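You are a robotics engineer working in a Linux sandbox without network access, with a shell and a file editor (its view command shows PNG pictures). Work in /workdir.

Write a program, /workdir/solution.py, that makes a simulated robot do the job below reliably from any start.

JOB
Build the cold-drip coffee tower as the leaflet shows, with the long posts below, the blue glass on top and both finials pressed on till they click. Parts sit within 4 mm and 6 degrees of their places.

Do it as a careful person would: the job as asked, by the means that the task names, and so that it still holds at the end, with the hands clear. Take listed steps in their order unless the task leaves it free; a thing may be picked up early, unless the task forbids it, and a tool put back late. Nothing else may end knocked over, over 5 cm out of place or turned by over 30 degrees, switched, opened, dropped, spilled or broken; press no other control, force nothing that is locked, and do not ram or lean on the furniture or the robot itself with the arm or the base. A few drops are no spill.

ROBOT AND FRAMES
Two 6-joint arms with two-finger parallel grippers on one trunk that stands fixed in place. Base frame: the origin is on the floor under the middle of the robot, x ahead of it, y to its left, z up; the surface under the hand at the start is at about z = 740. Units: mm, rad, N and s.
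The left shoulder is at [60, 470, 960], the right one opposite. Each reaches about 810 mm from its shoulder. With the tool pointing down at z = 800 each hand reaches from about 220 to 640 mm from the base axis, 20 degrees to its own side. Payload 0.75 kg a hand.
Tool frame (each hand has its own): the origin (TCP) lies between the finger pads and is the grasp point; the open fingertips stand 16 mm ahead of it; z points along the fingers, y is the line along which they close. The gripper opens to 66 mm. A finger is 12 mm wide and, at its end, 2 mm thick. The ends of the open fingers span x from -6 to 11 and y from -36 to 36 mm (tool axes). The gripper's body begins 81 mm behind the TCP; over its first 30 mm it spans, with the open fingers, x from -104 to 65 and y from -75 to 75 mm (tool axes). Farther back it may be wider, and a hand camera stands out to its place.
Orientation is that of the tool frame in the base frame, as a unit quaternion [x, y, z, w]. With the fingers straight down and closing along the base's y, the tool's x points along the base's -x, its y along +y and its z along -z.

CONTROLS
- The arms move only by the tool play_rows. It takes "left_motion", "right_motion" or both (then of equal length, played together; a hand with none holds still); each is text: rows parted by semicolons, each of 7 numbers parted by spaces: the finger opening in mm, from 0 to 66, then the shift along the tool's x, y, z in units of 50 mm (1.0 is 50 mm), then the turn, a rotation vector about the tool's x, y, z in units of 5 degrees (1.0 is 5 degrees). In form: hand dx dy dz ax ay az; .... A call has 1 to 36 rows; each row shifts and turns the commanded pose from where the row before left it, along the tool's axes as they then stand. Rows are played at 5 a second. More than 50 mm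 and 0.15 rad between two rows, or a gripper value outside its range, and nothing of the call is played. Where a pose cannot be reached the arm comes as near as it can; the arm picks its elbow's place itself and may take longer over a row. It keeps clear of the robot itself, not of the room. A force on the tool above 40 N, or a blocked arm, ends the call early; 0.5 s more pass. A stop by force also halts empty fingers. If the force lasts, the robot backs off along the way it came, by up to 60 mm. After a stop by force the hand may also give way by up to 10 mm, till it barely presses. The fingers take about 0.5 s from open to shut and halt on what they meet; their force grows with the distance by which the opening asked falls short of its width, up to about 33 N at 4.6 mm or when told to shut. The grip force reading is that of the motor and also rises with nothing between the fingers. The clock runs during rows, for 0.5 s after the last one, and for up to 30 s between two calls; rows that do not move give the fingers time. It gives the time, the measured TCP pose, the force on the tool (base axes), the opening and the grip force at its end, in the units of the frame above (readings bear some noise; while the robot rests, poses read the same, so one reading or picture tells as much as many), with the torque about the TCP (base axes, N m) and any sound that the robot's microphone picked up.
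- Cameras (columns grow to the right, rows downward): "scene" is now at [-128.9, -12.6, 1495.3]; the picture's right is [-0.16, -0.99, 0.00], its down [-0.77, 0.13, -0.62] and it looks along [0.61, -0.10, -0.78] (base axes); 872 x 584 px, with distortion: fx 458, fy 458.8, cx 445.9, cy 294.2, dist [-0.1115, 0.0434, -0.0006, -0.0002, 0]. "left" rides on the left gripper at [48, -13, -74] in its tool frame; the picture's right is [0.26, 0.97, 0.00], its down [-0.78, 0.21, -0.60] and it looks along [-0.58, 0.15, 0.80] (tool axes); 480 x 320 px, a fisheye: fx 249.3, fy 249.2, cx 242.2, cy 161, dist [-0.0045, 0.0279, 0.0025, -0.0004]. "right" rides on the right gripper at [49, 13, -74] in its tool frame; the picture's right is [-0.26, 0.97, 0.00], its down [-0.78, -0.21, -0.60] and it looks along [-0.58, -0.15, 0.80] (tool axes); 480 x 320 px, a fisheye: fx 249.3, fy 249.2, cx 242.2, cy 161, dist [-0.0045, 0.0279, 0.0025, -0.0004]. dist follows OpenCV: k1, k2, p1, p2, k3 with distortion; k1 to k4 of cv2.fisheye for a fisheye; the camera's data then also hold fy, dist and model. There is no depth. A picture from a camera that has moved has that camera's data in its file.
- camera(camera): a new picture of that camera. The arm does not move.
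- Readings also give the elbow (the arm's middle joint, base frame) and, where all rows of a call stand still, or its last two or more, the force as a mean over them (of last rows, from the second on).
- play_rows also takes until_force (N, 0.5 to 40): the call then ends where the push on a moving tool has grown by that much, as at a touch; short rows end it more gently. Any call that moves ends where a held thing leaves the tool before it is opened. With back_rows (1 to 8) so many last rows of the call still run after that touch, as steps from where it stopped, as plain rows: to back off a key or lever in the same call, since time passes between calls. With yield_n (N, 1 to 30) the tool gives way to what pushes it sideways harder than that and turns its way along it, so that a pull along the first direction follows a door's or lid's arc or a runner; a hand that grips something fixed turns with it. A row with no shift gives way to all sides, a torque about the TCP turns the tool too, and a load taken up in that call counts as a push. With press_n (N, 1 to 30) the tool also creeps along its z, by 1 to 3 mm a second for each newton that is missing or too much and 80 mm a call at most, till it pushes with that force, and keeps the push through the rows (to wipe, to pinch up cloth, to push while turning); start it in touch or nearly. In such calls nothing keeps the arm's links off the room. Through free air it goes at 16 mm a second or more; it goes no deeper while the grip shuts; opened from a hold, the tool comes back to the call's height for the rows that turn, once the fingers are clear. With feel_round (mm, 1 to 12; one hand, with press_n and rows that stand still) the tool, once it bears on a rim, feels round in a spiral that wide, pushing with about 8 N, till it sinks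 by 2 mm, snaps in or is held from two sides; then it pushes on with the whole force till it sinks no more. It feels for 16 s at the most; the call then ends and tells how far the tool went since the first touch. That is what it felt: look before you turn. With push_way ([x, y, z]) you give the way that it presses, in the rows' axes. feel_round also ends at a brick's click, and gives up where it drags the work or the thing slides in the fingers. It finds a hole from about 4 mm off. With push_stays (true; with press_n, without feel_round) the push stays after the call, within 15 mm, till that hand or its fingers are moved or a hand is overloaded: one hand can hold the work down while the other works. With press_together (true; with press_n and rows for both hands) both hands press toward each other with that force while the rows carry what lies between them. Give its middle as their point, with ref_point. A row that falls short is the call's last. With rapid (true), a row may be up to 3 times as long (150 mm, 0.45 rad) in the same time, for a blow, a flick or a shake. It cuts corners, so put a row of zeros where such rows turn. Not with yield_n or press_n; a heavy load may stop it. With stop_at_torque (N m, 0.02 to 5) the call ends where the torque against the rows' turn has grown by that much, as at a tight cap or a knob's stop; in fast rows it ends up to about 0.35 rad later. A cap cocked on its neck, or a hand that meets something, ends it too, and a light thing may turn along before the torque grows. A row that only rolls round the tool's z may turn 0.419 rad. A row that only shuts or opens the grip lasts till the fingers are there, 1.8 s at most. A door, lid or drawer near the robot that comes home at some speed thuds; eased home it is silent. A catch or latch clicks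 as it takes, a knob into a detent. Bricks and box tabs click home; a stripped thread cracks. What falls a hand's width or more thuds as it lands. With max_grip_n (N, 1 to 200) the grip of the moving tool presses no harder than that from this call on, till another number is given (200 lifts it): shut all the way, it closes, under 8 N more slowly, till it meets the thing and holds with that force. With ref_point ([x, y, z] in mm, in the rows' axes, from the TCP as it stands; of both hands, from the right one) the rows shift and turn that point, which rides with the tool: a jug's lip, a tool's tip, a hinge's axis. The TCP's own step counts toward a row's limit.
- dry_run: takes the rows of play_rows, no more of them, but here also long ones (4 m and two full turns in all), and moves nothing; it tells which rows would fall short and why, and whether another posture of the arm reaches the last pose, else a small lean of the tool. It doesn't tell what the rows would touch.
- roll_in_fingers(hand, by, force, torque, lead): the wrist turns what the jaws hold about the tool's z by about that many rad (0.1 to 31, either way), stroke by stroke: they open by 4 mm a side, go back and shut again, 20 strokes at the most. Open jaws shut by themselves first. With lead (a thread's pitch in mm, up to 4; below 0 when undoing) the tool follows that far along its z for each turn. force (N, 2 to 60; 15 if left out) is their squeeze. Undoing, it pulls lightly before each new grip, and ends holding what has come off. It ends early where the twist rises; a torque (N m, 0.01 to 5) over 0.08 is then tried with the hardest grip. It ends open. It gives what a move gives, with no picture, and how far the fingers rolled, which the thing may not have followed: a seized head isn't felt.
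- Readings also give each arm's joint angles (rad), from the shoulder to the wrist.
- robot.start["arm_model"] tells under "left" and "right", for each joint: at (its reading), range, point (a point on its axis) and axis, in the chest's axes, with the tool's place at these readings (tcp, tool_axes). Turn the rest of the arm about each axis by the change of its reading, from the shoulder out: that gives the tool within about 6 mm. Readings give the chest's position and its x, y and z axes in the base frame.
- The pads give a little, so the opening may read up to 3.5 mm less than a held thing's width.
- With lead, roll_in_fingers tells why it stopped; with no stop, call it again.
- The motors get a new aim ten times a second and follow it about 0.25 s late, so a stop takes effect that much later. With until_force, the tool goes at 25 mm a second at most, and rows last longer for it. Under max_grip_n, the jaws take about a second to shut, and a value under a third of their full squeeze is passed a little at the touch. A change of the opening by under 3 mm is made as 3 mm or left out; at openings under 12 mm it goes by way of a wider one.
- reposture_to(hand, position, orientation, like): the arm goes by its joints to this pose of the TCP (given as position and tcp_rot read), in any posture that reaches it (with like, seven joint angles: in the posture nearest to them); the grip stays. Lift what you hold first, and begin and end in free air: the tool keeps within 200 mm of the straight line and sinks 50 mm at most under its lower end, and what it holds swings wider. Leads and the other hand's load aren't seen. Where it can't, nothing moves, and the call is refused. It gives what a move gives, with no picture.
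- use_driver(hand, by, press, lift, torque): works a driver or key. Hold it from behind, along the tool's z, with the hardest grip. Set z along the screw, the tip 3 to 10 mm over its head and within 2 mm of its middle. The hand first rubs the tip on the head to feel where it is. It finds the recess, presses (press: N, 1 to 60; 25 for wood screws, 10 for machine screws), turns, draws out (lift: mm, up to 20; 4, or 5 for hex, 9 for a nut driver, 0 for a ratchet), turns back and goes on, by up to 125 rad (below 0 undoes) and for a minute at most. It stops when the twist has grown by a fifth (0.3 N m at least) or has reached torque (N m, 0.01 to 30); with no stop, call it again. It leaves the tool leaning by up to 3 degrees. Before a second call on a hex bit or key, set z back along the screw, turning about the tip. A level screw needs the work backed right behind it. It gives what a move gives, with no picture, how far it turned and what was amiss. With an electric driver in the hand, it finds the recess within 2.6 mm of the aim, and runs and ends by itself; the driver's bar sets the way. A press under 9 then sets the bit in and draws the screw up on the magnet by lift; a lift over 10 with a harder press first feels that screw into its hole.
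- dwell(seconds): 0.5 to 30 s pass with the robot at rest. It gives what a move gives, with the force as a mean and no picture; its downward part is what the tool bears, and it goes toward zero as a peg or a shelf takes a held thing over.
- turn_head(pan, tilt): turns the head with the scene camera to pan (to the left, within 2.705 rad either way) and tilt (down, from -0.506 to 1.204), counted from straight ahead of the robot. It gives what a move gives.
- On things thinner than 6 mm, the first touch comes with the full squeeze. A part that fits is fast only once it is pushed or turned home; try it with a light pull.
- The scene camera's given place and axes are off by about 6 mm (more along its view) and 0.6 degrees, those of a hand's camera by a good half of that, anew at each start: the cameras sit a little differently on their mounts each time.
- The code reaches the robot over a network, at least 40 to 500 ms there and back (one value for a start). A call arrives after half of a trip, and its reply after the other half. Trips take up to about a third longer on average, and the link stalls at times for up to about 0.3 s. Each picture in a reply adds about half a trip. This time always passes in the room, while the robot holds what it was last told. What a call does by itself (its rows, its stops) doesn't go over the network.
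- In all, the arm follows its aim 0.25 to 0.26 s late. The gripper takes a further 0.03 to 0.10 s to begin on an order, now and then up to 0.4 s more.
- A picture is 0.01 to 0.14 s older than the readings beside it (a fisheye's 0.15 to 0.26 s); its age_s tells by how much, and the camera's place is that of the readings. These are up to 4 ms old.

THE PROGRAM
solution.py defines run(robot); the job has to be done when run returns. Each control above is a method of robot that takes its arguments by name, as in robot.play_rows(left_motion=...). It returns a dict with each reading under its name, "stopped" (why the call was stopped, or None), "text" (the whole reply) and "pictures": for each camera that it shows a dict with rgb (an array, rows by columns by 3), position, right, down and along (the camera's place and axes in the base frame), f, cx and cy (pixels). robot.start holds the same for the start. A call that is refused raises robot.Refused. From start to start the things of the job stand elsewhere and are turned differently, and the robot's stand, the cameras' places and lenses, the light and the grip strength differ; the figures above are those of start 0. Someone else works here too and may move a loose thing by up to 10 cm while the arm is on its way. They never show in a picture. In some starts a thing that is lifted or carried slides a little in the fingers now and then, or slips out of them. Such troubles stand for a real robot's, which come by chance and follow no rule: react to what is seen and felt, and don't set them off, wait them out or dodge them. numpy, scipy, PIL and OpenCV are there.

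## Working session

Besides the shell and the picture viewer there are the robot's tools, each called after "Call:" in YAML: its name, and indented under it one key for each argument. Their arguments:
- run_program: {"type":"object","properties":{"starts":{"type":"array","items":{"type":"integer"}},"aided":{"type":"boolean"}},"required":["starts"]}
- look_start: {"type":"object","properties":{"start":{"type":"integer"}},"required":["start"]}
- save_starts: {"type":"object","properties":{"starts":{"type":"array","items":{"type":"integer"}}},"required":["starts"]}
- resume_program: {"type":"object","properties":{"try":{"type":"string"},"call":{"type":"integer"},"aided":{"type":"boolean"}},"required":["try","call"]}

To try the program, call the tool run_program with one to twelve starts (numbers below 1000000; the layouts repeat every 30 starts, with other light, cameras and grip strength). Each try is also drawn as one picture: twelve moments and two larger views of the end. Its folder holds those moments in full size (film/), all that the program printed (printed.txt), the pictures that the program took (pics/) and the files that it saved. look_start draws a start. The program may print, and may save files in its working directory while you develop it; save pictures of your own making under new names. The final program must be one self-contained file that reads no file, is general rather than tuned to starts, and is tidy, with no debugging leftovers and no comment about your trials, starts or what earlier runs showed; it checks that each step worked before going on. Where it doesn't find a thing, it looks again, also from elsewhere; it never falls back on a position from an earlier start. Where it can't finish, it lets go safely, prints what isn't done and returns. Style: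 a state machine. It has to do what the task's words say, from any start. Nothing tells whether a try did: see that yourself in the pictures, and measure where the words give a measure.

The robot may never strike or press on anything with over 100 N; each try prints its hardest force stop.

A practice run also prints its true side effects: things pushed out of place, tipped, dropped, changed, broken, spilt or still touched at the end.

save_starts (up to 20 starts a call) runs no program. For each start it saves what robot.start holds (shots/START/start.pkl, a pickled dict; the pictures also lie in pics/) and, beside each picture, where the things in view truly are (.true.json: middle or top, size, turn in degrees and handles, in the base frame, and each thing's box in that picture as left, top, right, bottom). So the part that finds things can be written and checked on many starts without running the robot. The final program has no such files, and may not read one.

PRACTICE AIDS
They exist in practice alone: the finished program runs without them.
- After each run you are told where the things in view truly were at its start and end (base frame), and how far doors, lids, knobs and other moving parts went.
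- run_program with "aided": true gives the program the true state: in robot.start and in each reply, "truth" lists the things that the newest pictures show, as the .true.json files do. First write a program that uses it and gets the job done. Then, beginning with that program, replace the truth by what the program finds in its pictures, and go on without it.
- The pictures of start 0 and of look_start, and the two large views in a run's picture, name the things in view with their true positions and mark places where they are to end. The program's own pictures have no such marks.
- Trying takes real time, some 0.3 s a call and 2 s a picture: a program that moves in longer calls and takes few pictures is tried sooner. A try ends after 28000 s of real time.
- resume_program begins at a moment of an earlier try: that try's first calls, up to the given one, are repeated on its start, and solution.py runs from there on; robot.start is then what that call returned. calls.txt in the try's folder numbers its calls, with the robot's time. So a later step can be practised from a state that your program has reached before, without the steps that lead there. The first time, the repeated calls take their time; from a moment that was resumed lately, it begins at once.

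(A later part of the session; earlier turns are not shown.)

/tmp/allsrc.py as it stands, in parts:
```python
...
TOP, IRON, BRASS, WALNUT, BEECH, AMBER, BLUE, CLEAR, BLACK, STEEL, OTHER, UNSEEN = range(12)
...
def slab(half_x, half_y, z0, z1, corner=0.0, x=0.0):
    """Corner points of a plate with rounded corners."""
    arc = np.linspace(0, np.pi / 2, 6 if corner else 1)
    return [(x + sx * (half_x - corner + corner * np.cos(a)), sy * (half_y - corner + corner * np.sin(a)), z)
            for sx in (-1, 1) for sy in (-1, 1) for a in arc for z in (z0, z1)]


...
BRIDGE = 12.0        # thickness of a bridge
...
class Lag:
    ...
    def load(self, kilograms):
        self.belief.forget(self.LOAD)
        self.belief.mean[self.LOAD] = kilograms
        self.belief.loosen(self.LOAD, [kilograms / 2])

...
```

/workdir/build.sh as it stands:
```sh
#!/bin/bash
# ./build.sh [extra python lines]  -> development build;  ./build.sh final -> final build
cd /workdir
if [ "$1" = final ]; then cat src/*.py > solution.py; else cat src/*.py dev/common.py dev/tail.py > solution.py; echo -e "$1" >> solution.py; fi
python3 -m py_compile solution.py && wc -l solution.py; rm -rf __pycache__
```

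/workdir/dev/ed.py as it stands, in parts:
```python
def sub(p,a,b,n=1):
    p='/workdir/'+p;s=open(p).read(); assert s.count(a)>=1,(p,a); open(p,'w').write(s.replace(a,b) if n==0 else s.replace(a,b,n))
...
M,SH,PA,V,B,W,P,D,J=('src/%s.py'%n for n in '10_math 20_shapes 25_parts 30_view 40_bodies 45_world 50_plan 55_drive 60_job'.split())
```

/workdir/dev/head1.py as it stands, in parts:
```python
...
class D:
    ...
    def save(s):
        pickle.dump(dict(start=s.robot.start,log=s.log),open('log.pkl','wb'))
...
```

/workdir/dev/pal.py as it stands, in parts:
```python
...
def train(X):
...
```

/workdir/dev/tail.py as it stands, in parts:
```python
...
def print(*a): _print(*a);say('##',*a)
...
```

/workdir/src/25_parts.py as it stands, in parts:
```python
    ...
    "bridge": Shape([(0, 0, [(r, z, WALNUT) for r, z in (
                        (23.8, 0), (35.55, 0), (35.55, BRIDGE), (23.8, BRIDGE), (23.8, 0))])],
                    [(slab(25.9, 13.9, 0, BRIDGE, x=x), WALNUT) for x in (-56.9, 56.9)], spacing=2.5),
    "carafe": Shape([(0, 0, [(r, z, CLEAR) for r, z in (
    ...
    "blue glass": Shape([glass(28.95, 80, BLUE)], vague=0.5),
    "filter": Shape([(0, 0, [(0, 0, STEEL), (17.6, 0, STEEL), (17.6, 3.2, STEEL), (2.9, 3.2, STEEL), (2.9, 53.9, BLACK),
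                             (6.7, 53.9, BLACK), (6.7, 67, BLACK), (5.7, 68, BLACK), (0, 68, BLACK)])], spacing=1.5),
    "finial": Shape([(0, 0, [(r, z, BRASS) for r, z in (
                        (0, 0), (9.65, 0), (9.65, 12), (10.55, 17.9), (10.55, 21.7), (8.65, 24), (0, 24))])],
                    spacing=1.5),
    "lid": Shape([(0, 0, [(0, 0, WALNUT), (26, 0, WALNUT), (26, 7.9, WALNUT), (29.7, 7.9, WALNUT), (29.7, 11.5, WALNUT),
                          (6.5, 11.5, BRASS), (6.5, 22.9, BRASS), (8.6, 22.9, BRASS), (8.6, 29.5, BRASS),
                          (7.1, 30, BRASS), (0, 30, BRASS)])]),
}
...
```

```bash
cd /workdir; cat dev/resid.py dev/pal.py dev/ed.py dev/rp.py; cat dev/resplot.py; cat dev/common.py; cat lg.sh
```

```text
from rp import *
from pal import samples
from multiprocessing import Pool
def one(a):
    r,n=a
    try: j,c,v=at(r,n)
    except Exception as e: return None
    w=j.world
    if w.bare_table is None and not all(a.calibrated for a in w.arms): return None
    sh=w.fit(v,c);B=w.bodies();rows=[]
    good=[b for b in B if sh.get(b,0)>.45]
    if c.name!='scene' and good:
        o=w.outlines(v,c,good,2.0)
        if len(o.owner):
            res,q=o.search(v,3.0);far=np.linalg.norm(o.world-v.pose.p,axis=1)
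            for k in np.unique(o.owner):
                b=B[k];m=o.owner==k;P=b.pose.into(o.world[m]);eye=b.pose.into(v.pose.p)
                # outward direction in the part's frame
                R=np.einsum('pi,pik->pk',o.normal[m],o.rates[m][:,:,:3]);N=unit(R)@b.pose.R
                if b.kind=='finger': P=P*(1,b.side,1);N=N*(1,b.side,1)
                kind=b.kind+('' if b.kind!='finger' else ' own' if b.arm.camera is c else ' other')
                rows.append((kind,np.c_[P,N,res[m]/np.linalg.norm(R,axis=1),q[m],far[m],res[m]]))
    S=samples(w,v,c,{b:x for b,x in sh.items() if x>.45},np.random.default_rng(n))
    return rows,S,[(b.kind,getattr(b,'carrier',0) in w.arms,c.name=='scene',x) for b,x in sh.items()]
if __name__=='__main__':
    jobs=[(r,n) for r in sys.argv[1:] for n in views(r) if not (r=='21_5' and n>287)]
    R=[r for r in Pool(2).map(one,jobs,8) if r]
    D={}
    for rows,_,_ in R:
        for k,a in rows: D.setdefault(k,[]).append(a)
    pickle.dump(({k:np.vstack(a) for k,a in D.items()},[r[1] for r in R],sum((r[2] for r in R),[])),open('resid.pkl','wb'))
    rep=sum((r[2] for r in R),[])
    for k in sorted({k[:3] for k in rep}): x=[y[3] for y in rep if y[:3]==k];print(k,len(x),np.percentile(x,[3,10,25,50]))
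from lib import *
from multiprocessing import Pool
def samples(w,v,c,sh,rng):
    B=w.bodies();BB=[(b.shape,b.pose) for b in B];eye=v.pose.p
    P=[b.pose.out(b.shape.skin[rng.choice(len(b.shape.skin),250)]+rng.normal(size=(250,3))) for b in B if sh.get(b,0)>.25]
    P.append(np.c_[rng.uniform(230,620,150),rng.uniform(-450,330,150),np.full(150,740.)])
    for b in B:
        if b.kind!='finger' and b.pose.p[2]<745: P.append(np.c_[b.pose.p[:2]+rng.normal(size=(25,2))*b.shape.reach*.7,np.full(25,740.)])
    P=np.vstack(P);P=P[v.shows(v.pixels(P))];P=P[~screened(eye,P,w.screens(c)*[1,1,1,1.2])]
    d=unit(P-eye);e1=unit(np.cross(d,[0,1,.1]));e2=np.cross(d,e1);k=1.5/v.focal[0]
    dep,st,ow=(a.reshape(5,-1) for a in cast_all(BB,eye,unit(np.vstack([d,d+k*e1,d-k*e1,d+k*e2,d-k*e2]))))
    ok=(st==st[0]).all(0)&(st[0]!=UNSEEN)&np.array([o<0 or sh.get(B[o],0)>.25 for o in ow[0]],bool)
    T=eye+d*((740-eye[2])/np.minimum(d[:,2],-1e-6))[:,None]
    ok&=(st[0]!=OTHER)|((T[:,0]>200)&(T[:,0]<640)&(T[:,1]>-520)&(T[:,1]<380))
    px=np.rint(v.pixels(P[ok])).astype(int);S=np.where(st[0]==OTHER,TOP,st[0])[ok];F=colour_features(v.rgb[px[:,1],px[:,0]]/v.white)
    keep=np.concatenate([rng.permutation(np.flatnonzero(S==s))[:60] for s in range(10)]).astype(int)
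    return np.c_[S,F][keep]
def job(s):
    rng=np.random.default_rng(s);out=[];st=start_of(s);w=truth_world(s,st);cams={c.name:c for c in [w.head]+[a.camera for a in w.arms]};rep=[]
    for n in('scene','left','right'):
        v=w.open_view(cams[n],st['pictures'][n]);sh=w.fit(v,cams[n]);rep+=[(b.kind,x) for b,x in sh.items()]
        if np.mean([x for b,x in sh.items() if b.kind!='finger'] or [1])>.5: out.append(samples(w,v,cams[n],sh,rng))
    if s in(0,3,8,21):
        L=pickle.load(open(f'../runs/010_start{s}/log.pkl','rb'));w=truth_world(s,L['start']);cams={c.name:c for c in [w.head]+[a.camera for a in w.arms]}
        for l in [l for l in L['log'] if l['kind']=='pic'][::4]:
            for a in w.arms: a.read(l['r']);w.belief.forget(a.slop);w.belief.loosen(a.slop,SLOP)
            c=cams[l['c']];v=w.open_view(c,l['pic']);sh=w.fit(v,c);out.append(samples(w,v,c,sh,rng)[::2])
    return np.vstack(out),rep
def train(X):
    rng=np.random.default_rng(0);rows=[];names='TOP IRON BRASS WALNUT BEECH AMBER BLUE CLEAR BLACK STEEL'.split()
    for s,K in enumerate((2,2,3,2,2,3,2,2,2,2)):
        F=X[X[:,0]==s,1:];best=None
        for tr in range(4):
            m=F[rng.choice(len(F),K)];C=np.array([np.cov(F.T)]*K);pi=np.ones(K)/K
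            for it in range(40):
                d=np.array([(((F-m[k])@np.linalg.inv(C[k]))*(F-m[k])).sum(1) for k in range(K)])
                L=pi[:,None]*.0695/np.sqrt(np.linalg.det(C))[:,None]*(1+d/8)**-5.5;tot=L.sum(0)+.02;r=L/tot;u=r*11/(8+d)
                pi=r.sum(1)/r.sum();m=u@F/u.sum(1)[:,None];C=np.array([((F-m[k]).T*u[k])@(F-m[k])/r[k].sum()+np.diag([.03,.008,.008])**2 for k in range(K)])
            if best is None or np.log(tot).sum()>best[0]: best=(np.log(tot).sum(),pi,m,C)
        for p,mm,c in zip(*best[1:]):
            Lc=np.linalg.cholesky(c*1.15);rows.append('    (%s, %.2f, (%s), (%s)),'%(names[s],p,', '.join('%.3f'%x for x in mm),', '.join('%.3f'%x for x in Lc[np.tril_indices(3)])))
    open('../src/28_palette.py','w').write('\n# Colour clusters of each stuff: share, mean and the lower triangle of the covariance\'s root.\nPALETTE = (\n'+'\n'.join(rows)+'\n)\n')
if __name__=='__main__':
    R=Pool(2).map(job,range(30),1);X=np.vstack([r[0] for r in R]);np.save('pal0.npy',X);print(np.bincount(X[:,0].astype(int)))
    rep=sum((r[1] for r in R),[])
    for k in sorted({k for k,_ in rep}): print(k,np.percentile([x for kk,x in rep if kk==k],[3,10,25,50]))
    train(np.vstack([np.load(f) for f in glob.glob('pal*.npy')]))
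def sub(p,a,b,n=1):
    p='/workdir/'+p;s=open(p).read(); assert s.count(a)>=1,(p,a); open(p,'w').write(s.replace(a,b) if n==0 else s.replace(a,b,n))
def between(p,a,b,new):
    p='/workdir/'+p;s=open(p).read();i=s.index(a);j=s.index(b,i) if b else len(s);open(p,'w').write(s[:i]+new+s[j:])
M,SH,PA,V,B,W,P,D,J=('src/%s.py'%n for n in '10_math 20_shapes 25_parts 30_view 40_bodies 45_world 50_plan 55_drive 60_job'.split())
from lib import *
_t=open('/workdir/dev/tail.py').read();exec(_t[_t.index('def state_of'):_t.index('def keep')])
def rundir(r): return sorted(glob.glob('/workdir/runs/%03d_start%s'%(int(str(r).split('_')[0]),(str(r).split('_')+['*'])[1])))[0]
def picture(d,n):
    f=[f for f in sorted(glob.glob(d+'/pics/*.png')) if '/000_' not in f][::-1][[int(f[-7:-4]) for f in sorted(glob.glob(d+'/dump/v*.pkl'))][::-1].index(n)];p=json.load(open(f[:-3]+'json'));p['rgb']=cv2.imread(f)[...,::-1].copy();return p
class Dummy:
    def __init__(s,st): s.start=st
def at(r,n):
    """job, camera, view as they were just before picture n was fitted"""
    d=rundir(r);j=Job(Dummy(pickle.load(open(d+'/dump/start.pkl','rb'))));S=pickle.load(open(d+'/dump/v%03d.pkl'%n,'rb'));restore(j,S);w=j.world
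    c={c.name:c for c in [w.head]+[a.camera for a in w.arms]}[S['cam']];j.truth=S['truth']
    return j,c,w.open_view(c,picture(d,n))
def views(r): return [int(f[-7:-4]) for f in sorted(glob.glob(rundir(r)+'/dump/v*.pkl'))]
import pickle,numpy as np,sys
D,_,_=pickle.load(open('resid.pkl','rb'))
for k in sys.argv[1:]:
    A=D[k];A=A[A[:,8]<(210 if 'finger' in k else 170)];print('==',k,len(A))
    if 'finger' in k or k in('bridge','base','board'):
        keys=np.c_[np.sign(A[:,3]*(np.abs(A[:,3])>.6)),np.sign(A[:,4]*(np.abs(A[:,4])>.6)),np.sign(A[:,5]*(np.abs(A[:,5])>.6)),np.round(A[:,2]/10)*10] if 'finger' in k else np.c_[np.round(np.abs(A[:,0])/20)*20,np.round(A[:,2]),np.sign(A[:,5]*(np.abs(A[:,5])>.6))]
    else:
        r=np.hypot(A[:,0],A[:,1]);nr=(A[:,0]*A[:,3]+A[:,1]*A[:,4])/r;zs=6 if 'post' in k else 2.5 if k in('finial','lid') else 6
        ang=np.round(np.degrees(np.arctan2(A[:,5],nr))/45)*45
        keys=np.c_[np.round(A[:,2]/zs)*zs,np.round(r/3)*3,ang]
    U,I=np.unique(keys,axis=0,return_inverse=True)
    for i,u in enumerate(U):
        a=A[I.ravel()==i];g=a[a[:,7]>.2]
        if len(a)>len(A)/130: print('  ',u,'n',len(a),'found %.2f'%(len(g)/len(a)),'res %s'%np.round(np.percentile(g[:,6],[25,50,75]),2) if len(g) else '')
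np.set_printoptions(precision=2,suppress=True,linewidth=200)
NAMES={'iron tower base':'base','long post':'long post','short post':'short post','wooden bridge':'bridge','small carafe':'carafe','amber brewing glass':'amber glass','stemmed filter':'filter','blue water glass':'blue glass','wooden lid':'lid','brass finial':'finial','peg board':'board'}
def overlay(w,view,cam,sc=2,text=''):
    o=w.outlines(view,cam,w.bodies());res,q=o.search(view,2) if len(o.owner) else ([],[])
    im=cv2.resize(np.clip(255*(view.rgb[...,::-1]/255)**.8,0,255).astype(np.uint8),None,fx=sc,fy=sc,interpolation=cv2.INTER_CUBIC)
    for i,p in enumerate(o.pixels):
        c=(0,255,0) if abs(res[i])<1.1 and q[i]>.2 else (0,0,255)
        cv2.circle(im,tuple(np.rint(((p+.5)*sc-.5)*4).astype(int)),3,c,-1,cv2.LINE_AA,2)
    if cam.name!='scene': im=im[::-1,::-1].copy()
    cv2.putText(im,text,(3,14),0,.5,(255,0,255),1)
    return im
def fmt(sh): return ' '.join('%s:%d'%(b.kind[:5].replace(' ',''),v*100) for b,v in sh.items())
#!/bin/bash
# ./lg.sh RUN[_start] : the log of a run
d=$(ls -d /workdir/runs/$(printf %03d $((10#${1%%_*})))_start$([[ $1 == *_* ]] && echo ${1##*_} || echo '*') | head -1)
cut -c1-${W:-190} $d/out.txt | grep -v '^LOOK_AH\|^CHOOSE\|^TAKE_ST'
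```

```bash
cd /workdir; python3 - <<'E'
import json,glob,collections
S=collections.defaultdict(set)
for f in glob.glob('shots/*/pics/*scene*.true.json')+glob.glob('shots/*/*scene*.true.json'):
    d=json.load(open(f))
    for u in (d if isinstance(d,list) else d.get('things',[])):
        S[u['name']].add(tuple(u['size']))
for k,v in S.items(): print(k,sorted(v)[:6],len(v))
E
cd dev; python3 resplot.py lid bridge finial | head -120
```

```text
iron tower base [(190.0, 110.0, 38.0)] 1
long post [(21.0, 20.0, 135.0)] 1
short post [(21.0, 20.0, 95.0)] 1
wooden bridge [(166.0, 73.0, 12.0)] 1
small carafe [(61.0, 61.0, 76.0)] 1
amber brewing glass [(57.0, 57.0, 58.0)] 1
stemmed filter [(35.0, 35.0, 68.0)] 1
blue water glass [(61.0, 61.0, 80.0)] 1
wooden lid [(60.0, 60.0, 30.0)] 1
brass finial [(22.0, 22.0, 24.0)] 1
juice beaker [(59.0, 59.0, 66.0)] 1
coffee tower leaflet [(420.0, 193.0, 265.0)] 1
peg board [(200.0, 60.0, 24.0)] 1
auger [(54.0, 54.0, 77.0)] 1
strainer cone [(81.0, 81.0, 68.0)] 1
== lid 3447
   [ -0.  27. -90.] n 115 found 0.97 res [-0.64 -0.46 -0.22]
   [ -0.  27. -45.] n 376 found 0.88 res [-1.1  -0.55 -0.24]
   [  7.5  30.  -45. ] n 200 found 0.98 res [-0.05  0.01  0.13]
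   [ 7.5 30.  -0. ] n 423 found 1.00 res [-0.09 -0.02  0.07]
   [10. 30.  0.] n 57 found 1.00 res [0.04 0.13 0.2 ]
   [ 12.5   6.  -45. ] n 134 found 0.00 
   [12.5  6.   0. ] n 159 found 0.00 
   [ 12.5   6.  135. ] n 110 found 0.21 res [0.26 0.32 0.44]
   [12.5 30.   0. ] n 374 found 0.98 res [-0.05  0.04  0.14]
   [12.5 30.  45. ] n 549 found 0.96 res [-0.17 -0.06  0.04]
   [15.  6.  0.] n 58 found 0.14 res [-1.08  0.04  0.5 ]
   [17.5  6.   0. ] n 46 found 0.28 res [-1.08 -0.72 -0.32]
   [ 22.5   9.  -45. ] n 87 found 0.63 res [-0.05  0.05  0.17]
   [22.5  9.   0. ] n 87 found 0.87 res [-0.54  0.    0.27]
   [25.  9.  0.] n 92 found 0.75 res [-0.64 -0.04  0.45]
   [27.5  9.   0. ] n 51 found 0.76 res [-0.04  0.06  0.24]
   [30.  9.  0.] n 103 found 0.91 res [-0.64  0.01  0.19]
   [30.  9. 45.] n 339 found 1.00 res [-0.25 -0.09  0.  ]
== bridge 14841
   [ 0. -0. -1.] n 536 found 0.87 res [-0.84 -0.66 -0.53]
   [0. 0. 0.] n 470 found 0.94 res [-0.54 -0.35 -0.13]
   [ 0. 12.  0.] n 377 found 0.96 res [-0.27 -0.08  0.03]
   [ 0. 12.  1.] n 387 found 0.92 res [-0.67 -0.56 -0.39]
   [20. -0. -1.] n 1699 found 0.90 res [-0.72 -0.58 -0.44]
   [20.  0.  0.] n 1187 found 0.95 res [-0.48 -0.29 -0.09]
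   [20. 12.  0.] n 1182 found 0.97 res [-0.33 -0.11  0.05]
   [20. 12.  1.] n 1578 found 0.96 res [-0.69 -0.56 -0.41]
   [40.  0. -1.] n 265 found 0.97 res [-0.62 -0.4  -0.31]
   [40.  0.  0.] n 457 found 0.93 res [-0.35 -0.26 -0.1 ]
   [40. 12.  0.] n 637 found 0.98 res [-0.26 -0.12  0.01]
   [40. 12.  1.] n 720 found 0.99 res [-0.46 -0.31 -0.17]
   [60.  0. -1.] n 155 found 0.99 res [-0.44 -0.33 -0.24]
   [60. -0.  0.] n 431 found 0.97 res [-0.37 -0.26 -0.14]
   [60. 12.  0.] n 816 found 0.93 res [-0.22 -0.11 -0.03]
   [60. 12.  1.] n 560 found 0.99 res [-0.37 -0.27 -0.15]
   [80. -0. -1.] n 324 found 0.98 res [-0.52 -0.28 -0.17]
   [80. -0.  0.] n 856 found 0.98 res [-0.37 -0.25 -0.16]
   [80. 12.  0.] n 907 found 0.98 res [-0.25 -0.16 -0.04]
   [80. 12.  1.] n 422 found 0.95 res [-0.4  -0.26 -0.16]
== finial 7280
   [  0.   9. -45.] n 1189 found 0.83 res [-0.72 -0.39 -0.2 ]
   [0. 9. 0.] n 762 found 0.80 res [-0.26 -0.03  0.14]
   [2.5 9.  0. ] n 270 found 0.89 res [-0.04  0.23  0.43]
   [5. 9. 0.] n 295 found 0.94 res [-0.06  0.19  0.39]
   [7.5 9.  0. ] n 324 found 0.95 res [-0.03  0.13  0.35]
   [10.  9.  0.] n 202 found 0.92 res [0.01 0.16 0.28]
   [12.5  9.  -0. ] n 250 found 1.00 res [0.02 0.16 0.28]
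   [15.  9. -0.] n 181 found 0.94 res [-0.03  0.12  0.4 ]
   [17.5  9.  -0. ] n 184 found 0.93 res [-0.01  0.2   0.32]
   [17.5 12.  -0. ] n 335 found 0.80 res [-0.05  0.15  0.25]
   [20. 12.  0.] n 387 found 0.77 res [0.07 0.2  0.27]
   [22.5  9.  45. ] n 200 found 0.99 res [0.09 0.21 0.36]
   [22.5 12.   0. ] n 566 found 0.84 res [-0.03  0.05  0.19]
   [22.5 12.  45. ] n 673 found 0.92 res [-0.04  0.07  0.21]
   [25.  9. 45.] n 1215 found 0.98 res [-0.16 -0.02  0.1 ]
   [25.  9. 90.] n 246 found 1.00 res [-0.25 -0.13 -0.03]
```

```bash
cd /workdir/dev; export OMP_NUM_THREADS=1; cp ../src/28_palette.py /tmp/28_palette_old.py; python3 - <<'E'
from ed import *
sub(PA,"""                        (23.8, 0), (35.55, 0), (35.55, BRIDGE), (23.8, BRIDGE), (23.8, 0))])],
                    [(slab(25.9, 13.9, 0, BRIDGE, x=x), WALNUT) for x in (-56.9, 56.9)], spacing=2.5),""",
"""                        (24, 0.4), (35.3, 0.4), (35.3, BRIDGE - 0.4), (24, BRIDGE - 0.4), (24, 0.4))])],
                    [(slab(25.8, 13.7, 0.2, BRIDGE - 0.2, x=x), WALNUT) for x in (-56.8, 56.8)], spacing=2.5),""")
sub(PA,"""(0, 0), (9.65, 0), (9.65, 12), (10.55, 17.9)""","""(0, 0), (9.1, 0), (9.7, 0.7), (9.7, 12), (10.55, 17.9)""")
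sub(PA,"""(0, 0, WALNUT), (26, 0, WALNUT), (26, 7.9, WALNUT), (29.7, 7.9, WALNUT), (29.7, 11.5, WALNUT),
                          (6.5, 11.5, BRASS), (6.5, 22.9, BRASS), (8.6, 22.9, BRASS), (8.6, 29.5, BRASS),
                          (7.1, 30, BRASS), (0, 30, BRASS)])]),""","""(0, 0, WALNUT), (25, 0, WALNUT), (26, 7.9, WALNUT), (29.7, 7.9, WALNUT), (29.7, 11.5, WALNUT),
                          (6.5, 11.5, WALNUT), (6.5, 22.9, BRASS), (8.6, 22.9, BRASS), (8.6, 29.3, BRASS),
                          (7.1, 30, BRASS), (0, 30, BRASS)])]),""")
sub(PA,"""(0, 0, STEEL), (17.6, 0, STEEL), (17.6, 3.2, STEEL)""","""(0, 0, STEEL), (17.3, 0, STEEL), (17.3, 3.2, STEEL)""")
import pickle,numpy as np
_,S,_=pickle.load(open('resid.pkl','rb'));X=np.vstack(S);np.save('pal1.npy',X);print(np.bincount(X[:,0].astype(int)),np.bincount(np.load('pal0.npy')[:,0].astype(int)))
E
sed -i 's/enumerate((2,2,3,2,2,3,2,2,2,2))/enumerate((2,2,4,3,2,3,2,2,2,2))/' pal.py
python3 -c "
import pal,numpy as np,glob
pal.train(np.vstack([np.load(f) for f in glob.glob('pal*.npy')]))"; cat ../src/28_palette.py; cp resid.pkl resid_old.pkl; cat lib.py | head -20; time python3 resid.py 21_0 21_3 21_5 21_8 33_5 > /tmp/new.txt; python3 - <<'E'
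import pickle,numpy as np
A=pickle.load(open('resid_old.pkl','rb'))[2];B=pickle.load(open('resid.pkl','rb'))[2]
for k in sorted({k[:3] for k in A}):
    print(k,*[(len(x),np.percentile(x,[3,10,25,50]).round(2)) for R in (A,B) if (x:=[y[3] for y in R if y[:3]==k])])
E
```

```text
[33333 20953 37781 41165 28122 22901 20786 16726 43324  8998] [6465 5905 6079 6214 4482 4490 3997 4447 6746 3799]

# Colour clusters of each stuff: share, mean and the lower triangle of the covariance's root.
PALETTE = (
    (TOP, 0.10, (-0.255, 0.003, 0.005), (0.163, -0.001, 0.017, -0.004, 0.011, 0.018)),
    (TOP, 0.90, (0.013, -0.001, -0.002), (0.074, -0.001, 0.011, -0.002, 0.002, 0.013)),
    (IRON, 0.80, (-0.888, -0.049, -0.076), (0.150, 0.008, 0.024, 0.007, 0.007, 0.021)),
    (IRON, 0.20, (-1.408, -0.059, -0.055), (0.242, 0.013, 0.068, -0.004, 0.052, 0.045)),
    (BRASS, 0.42, (-1.134, 0.242, 1.680), (0.241, -0.020, 0.021, -0.281, 0.012, 0.199)),
    (BRASS, 0.13, (-1.830, 0.330, 1.773), (0.184, -0.029, 0.088, 0.202, 0.004, 0.199)),
    (BRASS, 0.34, (-0.835, 0.209, 0.992), (0.315, -0.028, 0.027, -0.201, 0.132, 0.180)),
    (BRASS, 0.12, (-1.452, 0.393, 1.931), (0.126, -0.020, 0.028, -0.199, -0.007, 0.241)),
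    (WALNUT, 0.46, (-1.726, 0.430, 0.787), (0.232, -0.022, 0.035, -0.075, 0.081, 0.179)),
    (WALNUT, 0.18, (-1.153, 0.264, 0.207), (0.280, -0.037, 0.064, -0.039, 0.061, 0.051)),
    (WALNUT, 0.37, (-1.318, 0.356, 0.426), (0.231, -0.021, 0.038, -0.063, 0.069, 0.086)),
    (BEECH, 0.35, (-1.236, 0.286, 0.782), (0.347, -0.025, 0.032, -0.199, 0.098, 0.119)),
    (BEECH, 0.65, (-0.555, 0.220, 0.414), (0.175, -0.018, 0.020, -0.062, 0.031, 0.039)),
    (AMBER, 0.19, (-0.686, 0.233, 0.206), (0.199, -0.068, 0.042, -0.081, 0.042, 0.039)),
    (AMBER, 0.50, (-1.044, 0.381, 0.547), (0.132, -0.028, 0.042, -0.106, 0.059, 0.099)),
    (AMBER, 0.32, (-1.422, 0.474, 1.374), (0.215, -0.034, 0.038, -0.322, 0.039, 0.223)),
    (BLUE, 0.87, (-0.596, -0.290, -0.203), (0.136, 0.054, 0.058, 0.028, 0.019, 0.025)),
    (BLUE, 0.13, (-0.667, -0.237, -0.103), (0.095, 0.028, 0.055, 0.008, 0.033, 0.039)),
    (CLEAR, 0.03, (-0.574, -0.053, 0.036), (0.153, 0.014, 0.026, 0.005, 0.019, 0.032)),
    (CLEAR, 0.97, (-0.381, -0.120, -0.024), (0.142, 0.009, 0.025, -0.001, 0.006, 0.019)),
    (BLACK, 0.60, (-1.723, -0.016, 0.052), (0.347, 0.027, 0.089, 0.005, 0.095, 0.064)),
    (BLACK, 0.40, (-2.396, 0.111, 0.268), (0.382, 0.011, 0.104, 0.060, 0.114, 0.154)),
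    (STEEL, 0.12, (-0.900, 0.045, 0.044), (0.232, -0.035, 0.060, -0.040, 0.052, 0.031)),
    (STEEL, 0.88, (-0.354, -0.018, -0.027), (0.164, 0.001, 0.016, -0.003, 0.009, 0.019)),
)
import glob,pickle,json,os,sys,time
_src=''.join(open(f).read() for f in sorted(glob.glob('/workdir/src/*.py')))
open('/tmp/allsrc.py','w').write(_src)
exec(compile(_src,'/tmp/allsrc.py','exec'))
exec(open('/workdir/dev/common.py').read())
cv2.setNumThreads(1)
def start_truth(s):
    s%=30;T=[]
    for c in('scene','left','right'):
        for t in json.load(open(f'/workdir/shots/{s}/pics/000_{c}.true.json'))['things']:
            if not any(u['name']==t['name'] and u['centre']==t['centre'] for u in T): T.append(t)
    return T
def start_of(s): return pickle.load(open(f'/workdir/shots/{s}/start.pkl','rb'))
def truth_bodies(T):
    return [(NAMES[t['name']],Pose([*t['centre'][:2],740+RACK*(t['foot_top_z'][0]>745)],about_z(np.radians(t['yaw'])))) for t in T if t['name'] in NAMES]
def truth_world(s,start=None):
    w=World(start or start_of(s))
    B=truth_bodies(start_truth(s));ps=[p for k,p in B if k=='long post'];qs=[p for k,p in B if k=='short post']
    B=[(k,p) for k,p in B if k!='board']+[('board',Pose(np.mean([p.p for p in ps+qs],0)*(1,1,0)+(0,0,740),ps[0].R))]
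    for k,p in B:
('amber glass', False, False) (319, array([0.65, 0.81, 0.88, 0.94])) (318, array([0.69, 0.81, 0.9 , 0.95]))
('amber glass', False, True) (53, array([0.77, 0.86, 0.9 , 0.97])) (53, array([0.85, 0.88, 0.92, 0.97]))
('amber glass', True, False) (36, array([0.83, 0.85, 0.9 , 0.93])) (36, array([0.84, 0.89, 0.93, 0.96]))
('base', False, False) (421, array([0.68, 0.79, 0.87, 0.93])) (420, array([0.67, 0.8 , 0.88, 0.94]))
('base', False, True) (56, array([0.72, 0.76, 0.78, 0.81])) (56, array([0.78, 0.8 , 0.83, 0.88]))
('blue glass', False, False) (291, array([0.69, 0.83, 0.92, 0.96])) (291, array([0.67, 0.83, 0.91, 0.96]))
('blue glass', False, True) (48, array([0.93, 0.97, 0.99, 1.  ])) (48, array([0.95, 0.97, 0.99, 1.  ]))
('blue glass', True, False) (39, array([0.79, 0.81, 0.83, 0.84])) (39, array([0.78, 0.79, 0.81, 0.83]))
('board', False, False) (359, array([0.84, 0.93, 0.98, 1.  ])) (359, array([0.83, 0.93, 0.98, 1.  ]))
('board', False, True) (50, array([0.97, 1.  , 1.  , 1.  ])) (50, array([0.97, 1.  , 1.  , 1.  ]))
('bridge', False, False) (665, array([0.72, 0.85, 0.92, 0.96])) (658, array([0.85, 0.91, 0.95, 0.98]))
('bridge', False, True) (110, array([0.9 , 0.92, 0.96, 1.  ])) (110, array([0.88, 0.93, 0.96, 1.  ]))
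('bridge', True, False) (77, array([0.5 , 0.65, 0.77, 0.84])) (77, array([0.7 , 0.8 , 0.91, 0.97]))
('carafe', False, False) (214, array([0.68, 0.76, 0.83, 0.9 ])) (214, array([0.69, 0.82, 0.9 , 0.95]))
('carafe', False, True) (43, array([0.73, 0.8 , 0.86, 0.93])) (43, array([0.76, 0.83, 0.89, 0.94]))
('carafe', True, False) (30, array([0.87, 0.87, 0.93, 0.97])) (30, array([0.93, 0.96, 0.97, 0.98]))
('filter', False, False) (245, array([0.37, 0.51, 0.7 , 0.87])) (249, array([0.59, 0.75, 0.86, 0.93]))
('filter', False, True) (41, array([0.47, 0.54, 0.7 , 0.99])) (42, array([0.68, 0.75, 0.91, 1.  ]))
('filter', True, False) (32, array([0.57, 0.65, 0.75, 0.81])) (32, array([0.74, 0.78, 0.83, 0.91]))
('finger', False, False) (1861, array([0.38, 0.69, 0.92, 0.98])) (1861, array([0.39, 0.71, 0.92, 0.98]))
('finger', False, True) (136, array([0.62, 0.7 , 0.8 , 1.  ])) (136, array([0.63, 0.7 , 0.8 , 1.  ]))
('finial', False, False) (471, array([0.72, 0.82, 0.91, 1.  ])) (474, array([0.77, 0.87, 0.93, 1.  ]))
('finial', False, True) (81, array([0.86, 0.91, 1.  , 1.  ])) (82, array([0.86, 0.92, 1.  , 1.  ]))
('finial', True, False) (76, array([0.42, 0.56, 0.7 , 0.8 ])) (76, array([0.69, 0.74, 0.84, 0.9 ]))
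('lid', False, False) (209, array([0.63, 0.76, 0.83, 0.88])) (209, array([0.64, 0.77, 0.84, 0.91]))
('lid', False, True) (54, array([0.82, 0.82, 0.86, 0.89])) (54, array([0.82, 0.82, 0.83, 0.86]))
('lid', True, False) (30, array([0.5 , 0.6 , 0.63, 0.72])) (30, array([0.68, 0.86, 0.88, 0.92]))
('long post', False, False) (454, array([0.62, 0.76, 0.86, 0.93])) (459, array([0.69, 0.87, 0.93, 0.97]))
('long post', False, True) (98, array([0.74, 0.79, 0.86, 0.91])) (98, array([0.87, 0.93, 0.96, 0.98]))
('long post', True, False) (91, array([0.55, 0.59, 0.63, 0.75])) (91, array([0.67, 0.73, 0.79, 0.85]))
('short post', False, False) (617, array([0.72, 0.84, 0.92, 0.96])) (622, array([0.75, 0.86, 0.92, 0.96]))
('short post', False, True) (96, array([0.78, 0.88, 0.92, 0.96])) (96, array([0.81, 0.89, 0.92, 0.96]))
('short post', True, False) (81, array([0.5 , 0.51, 0.57, 0.67])) (81, array([0.59, 0.62, 0.67, 0.74]))
real	3m17.394s
user	6m24.574s
sys	0m3.587s
```

```bash
cd /workdir; ./build.sh ""; df -h /workdir | tail -1; du -sh runs
```

```text
2241 solution.py
/dev/vda        252G  3.3G   78G   5% /
1.5G	runs
```

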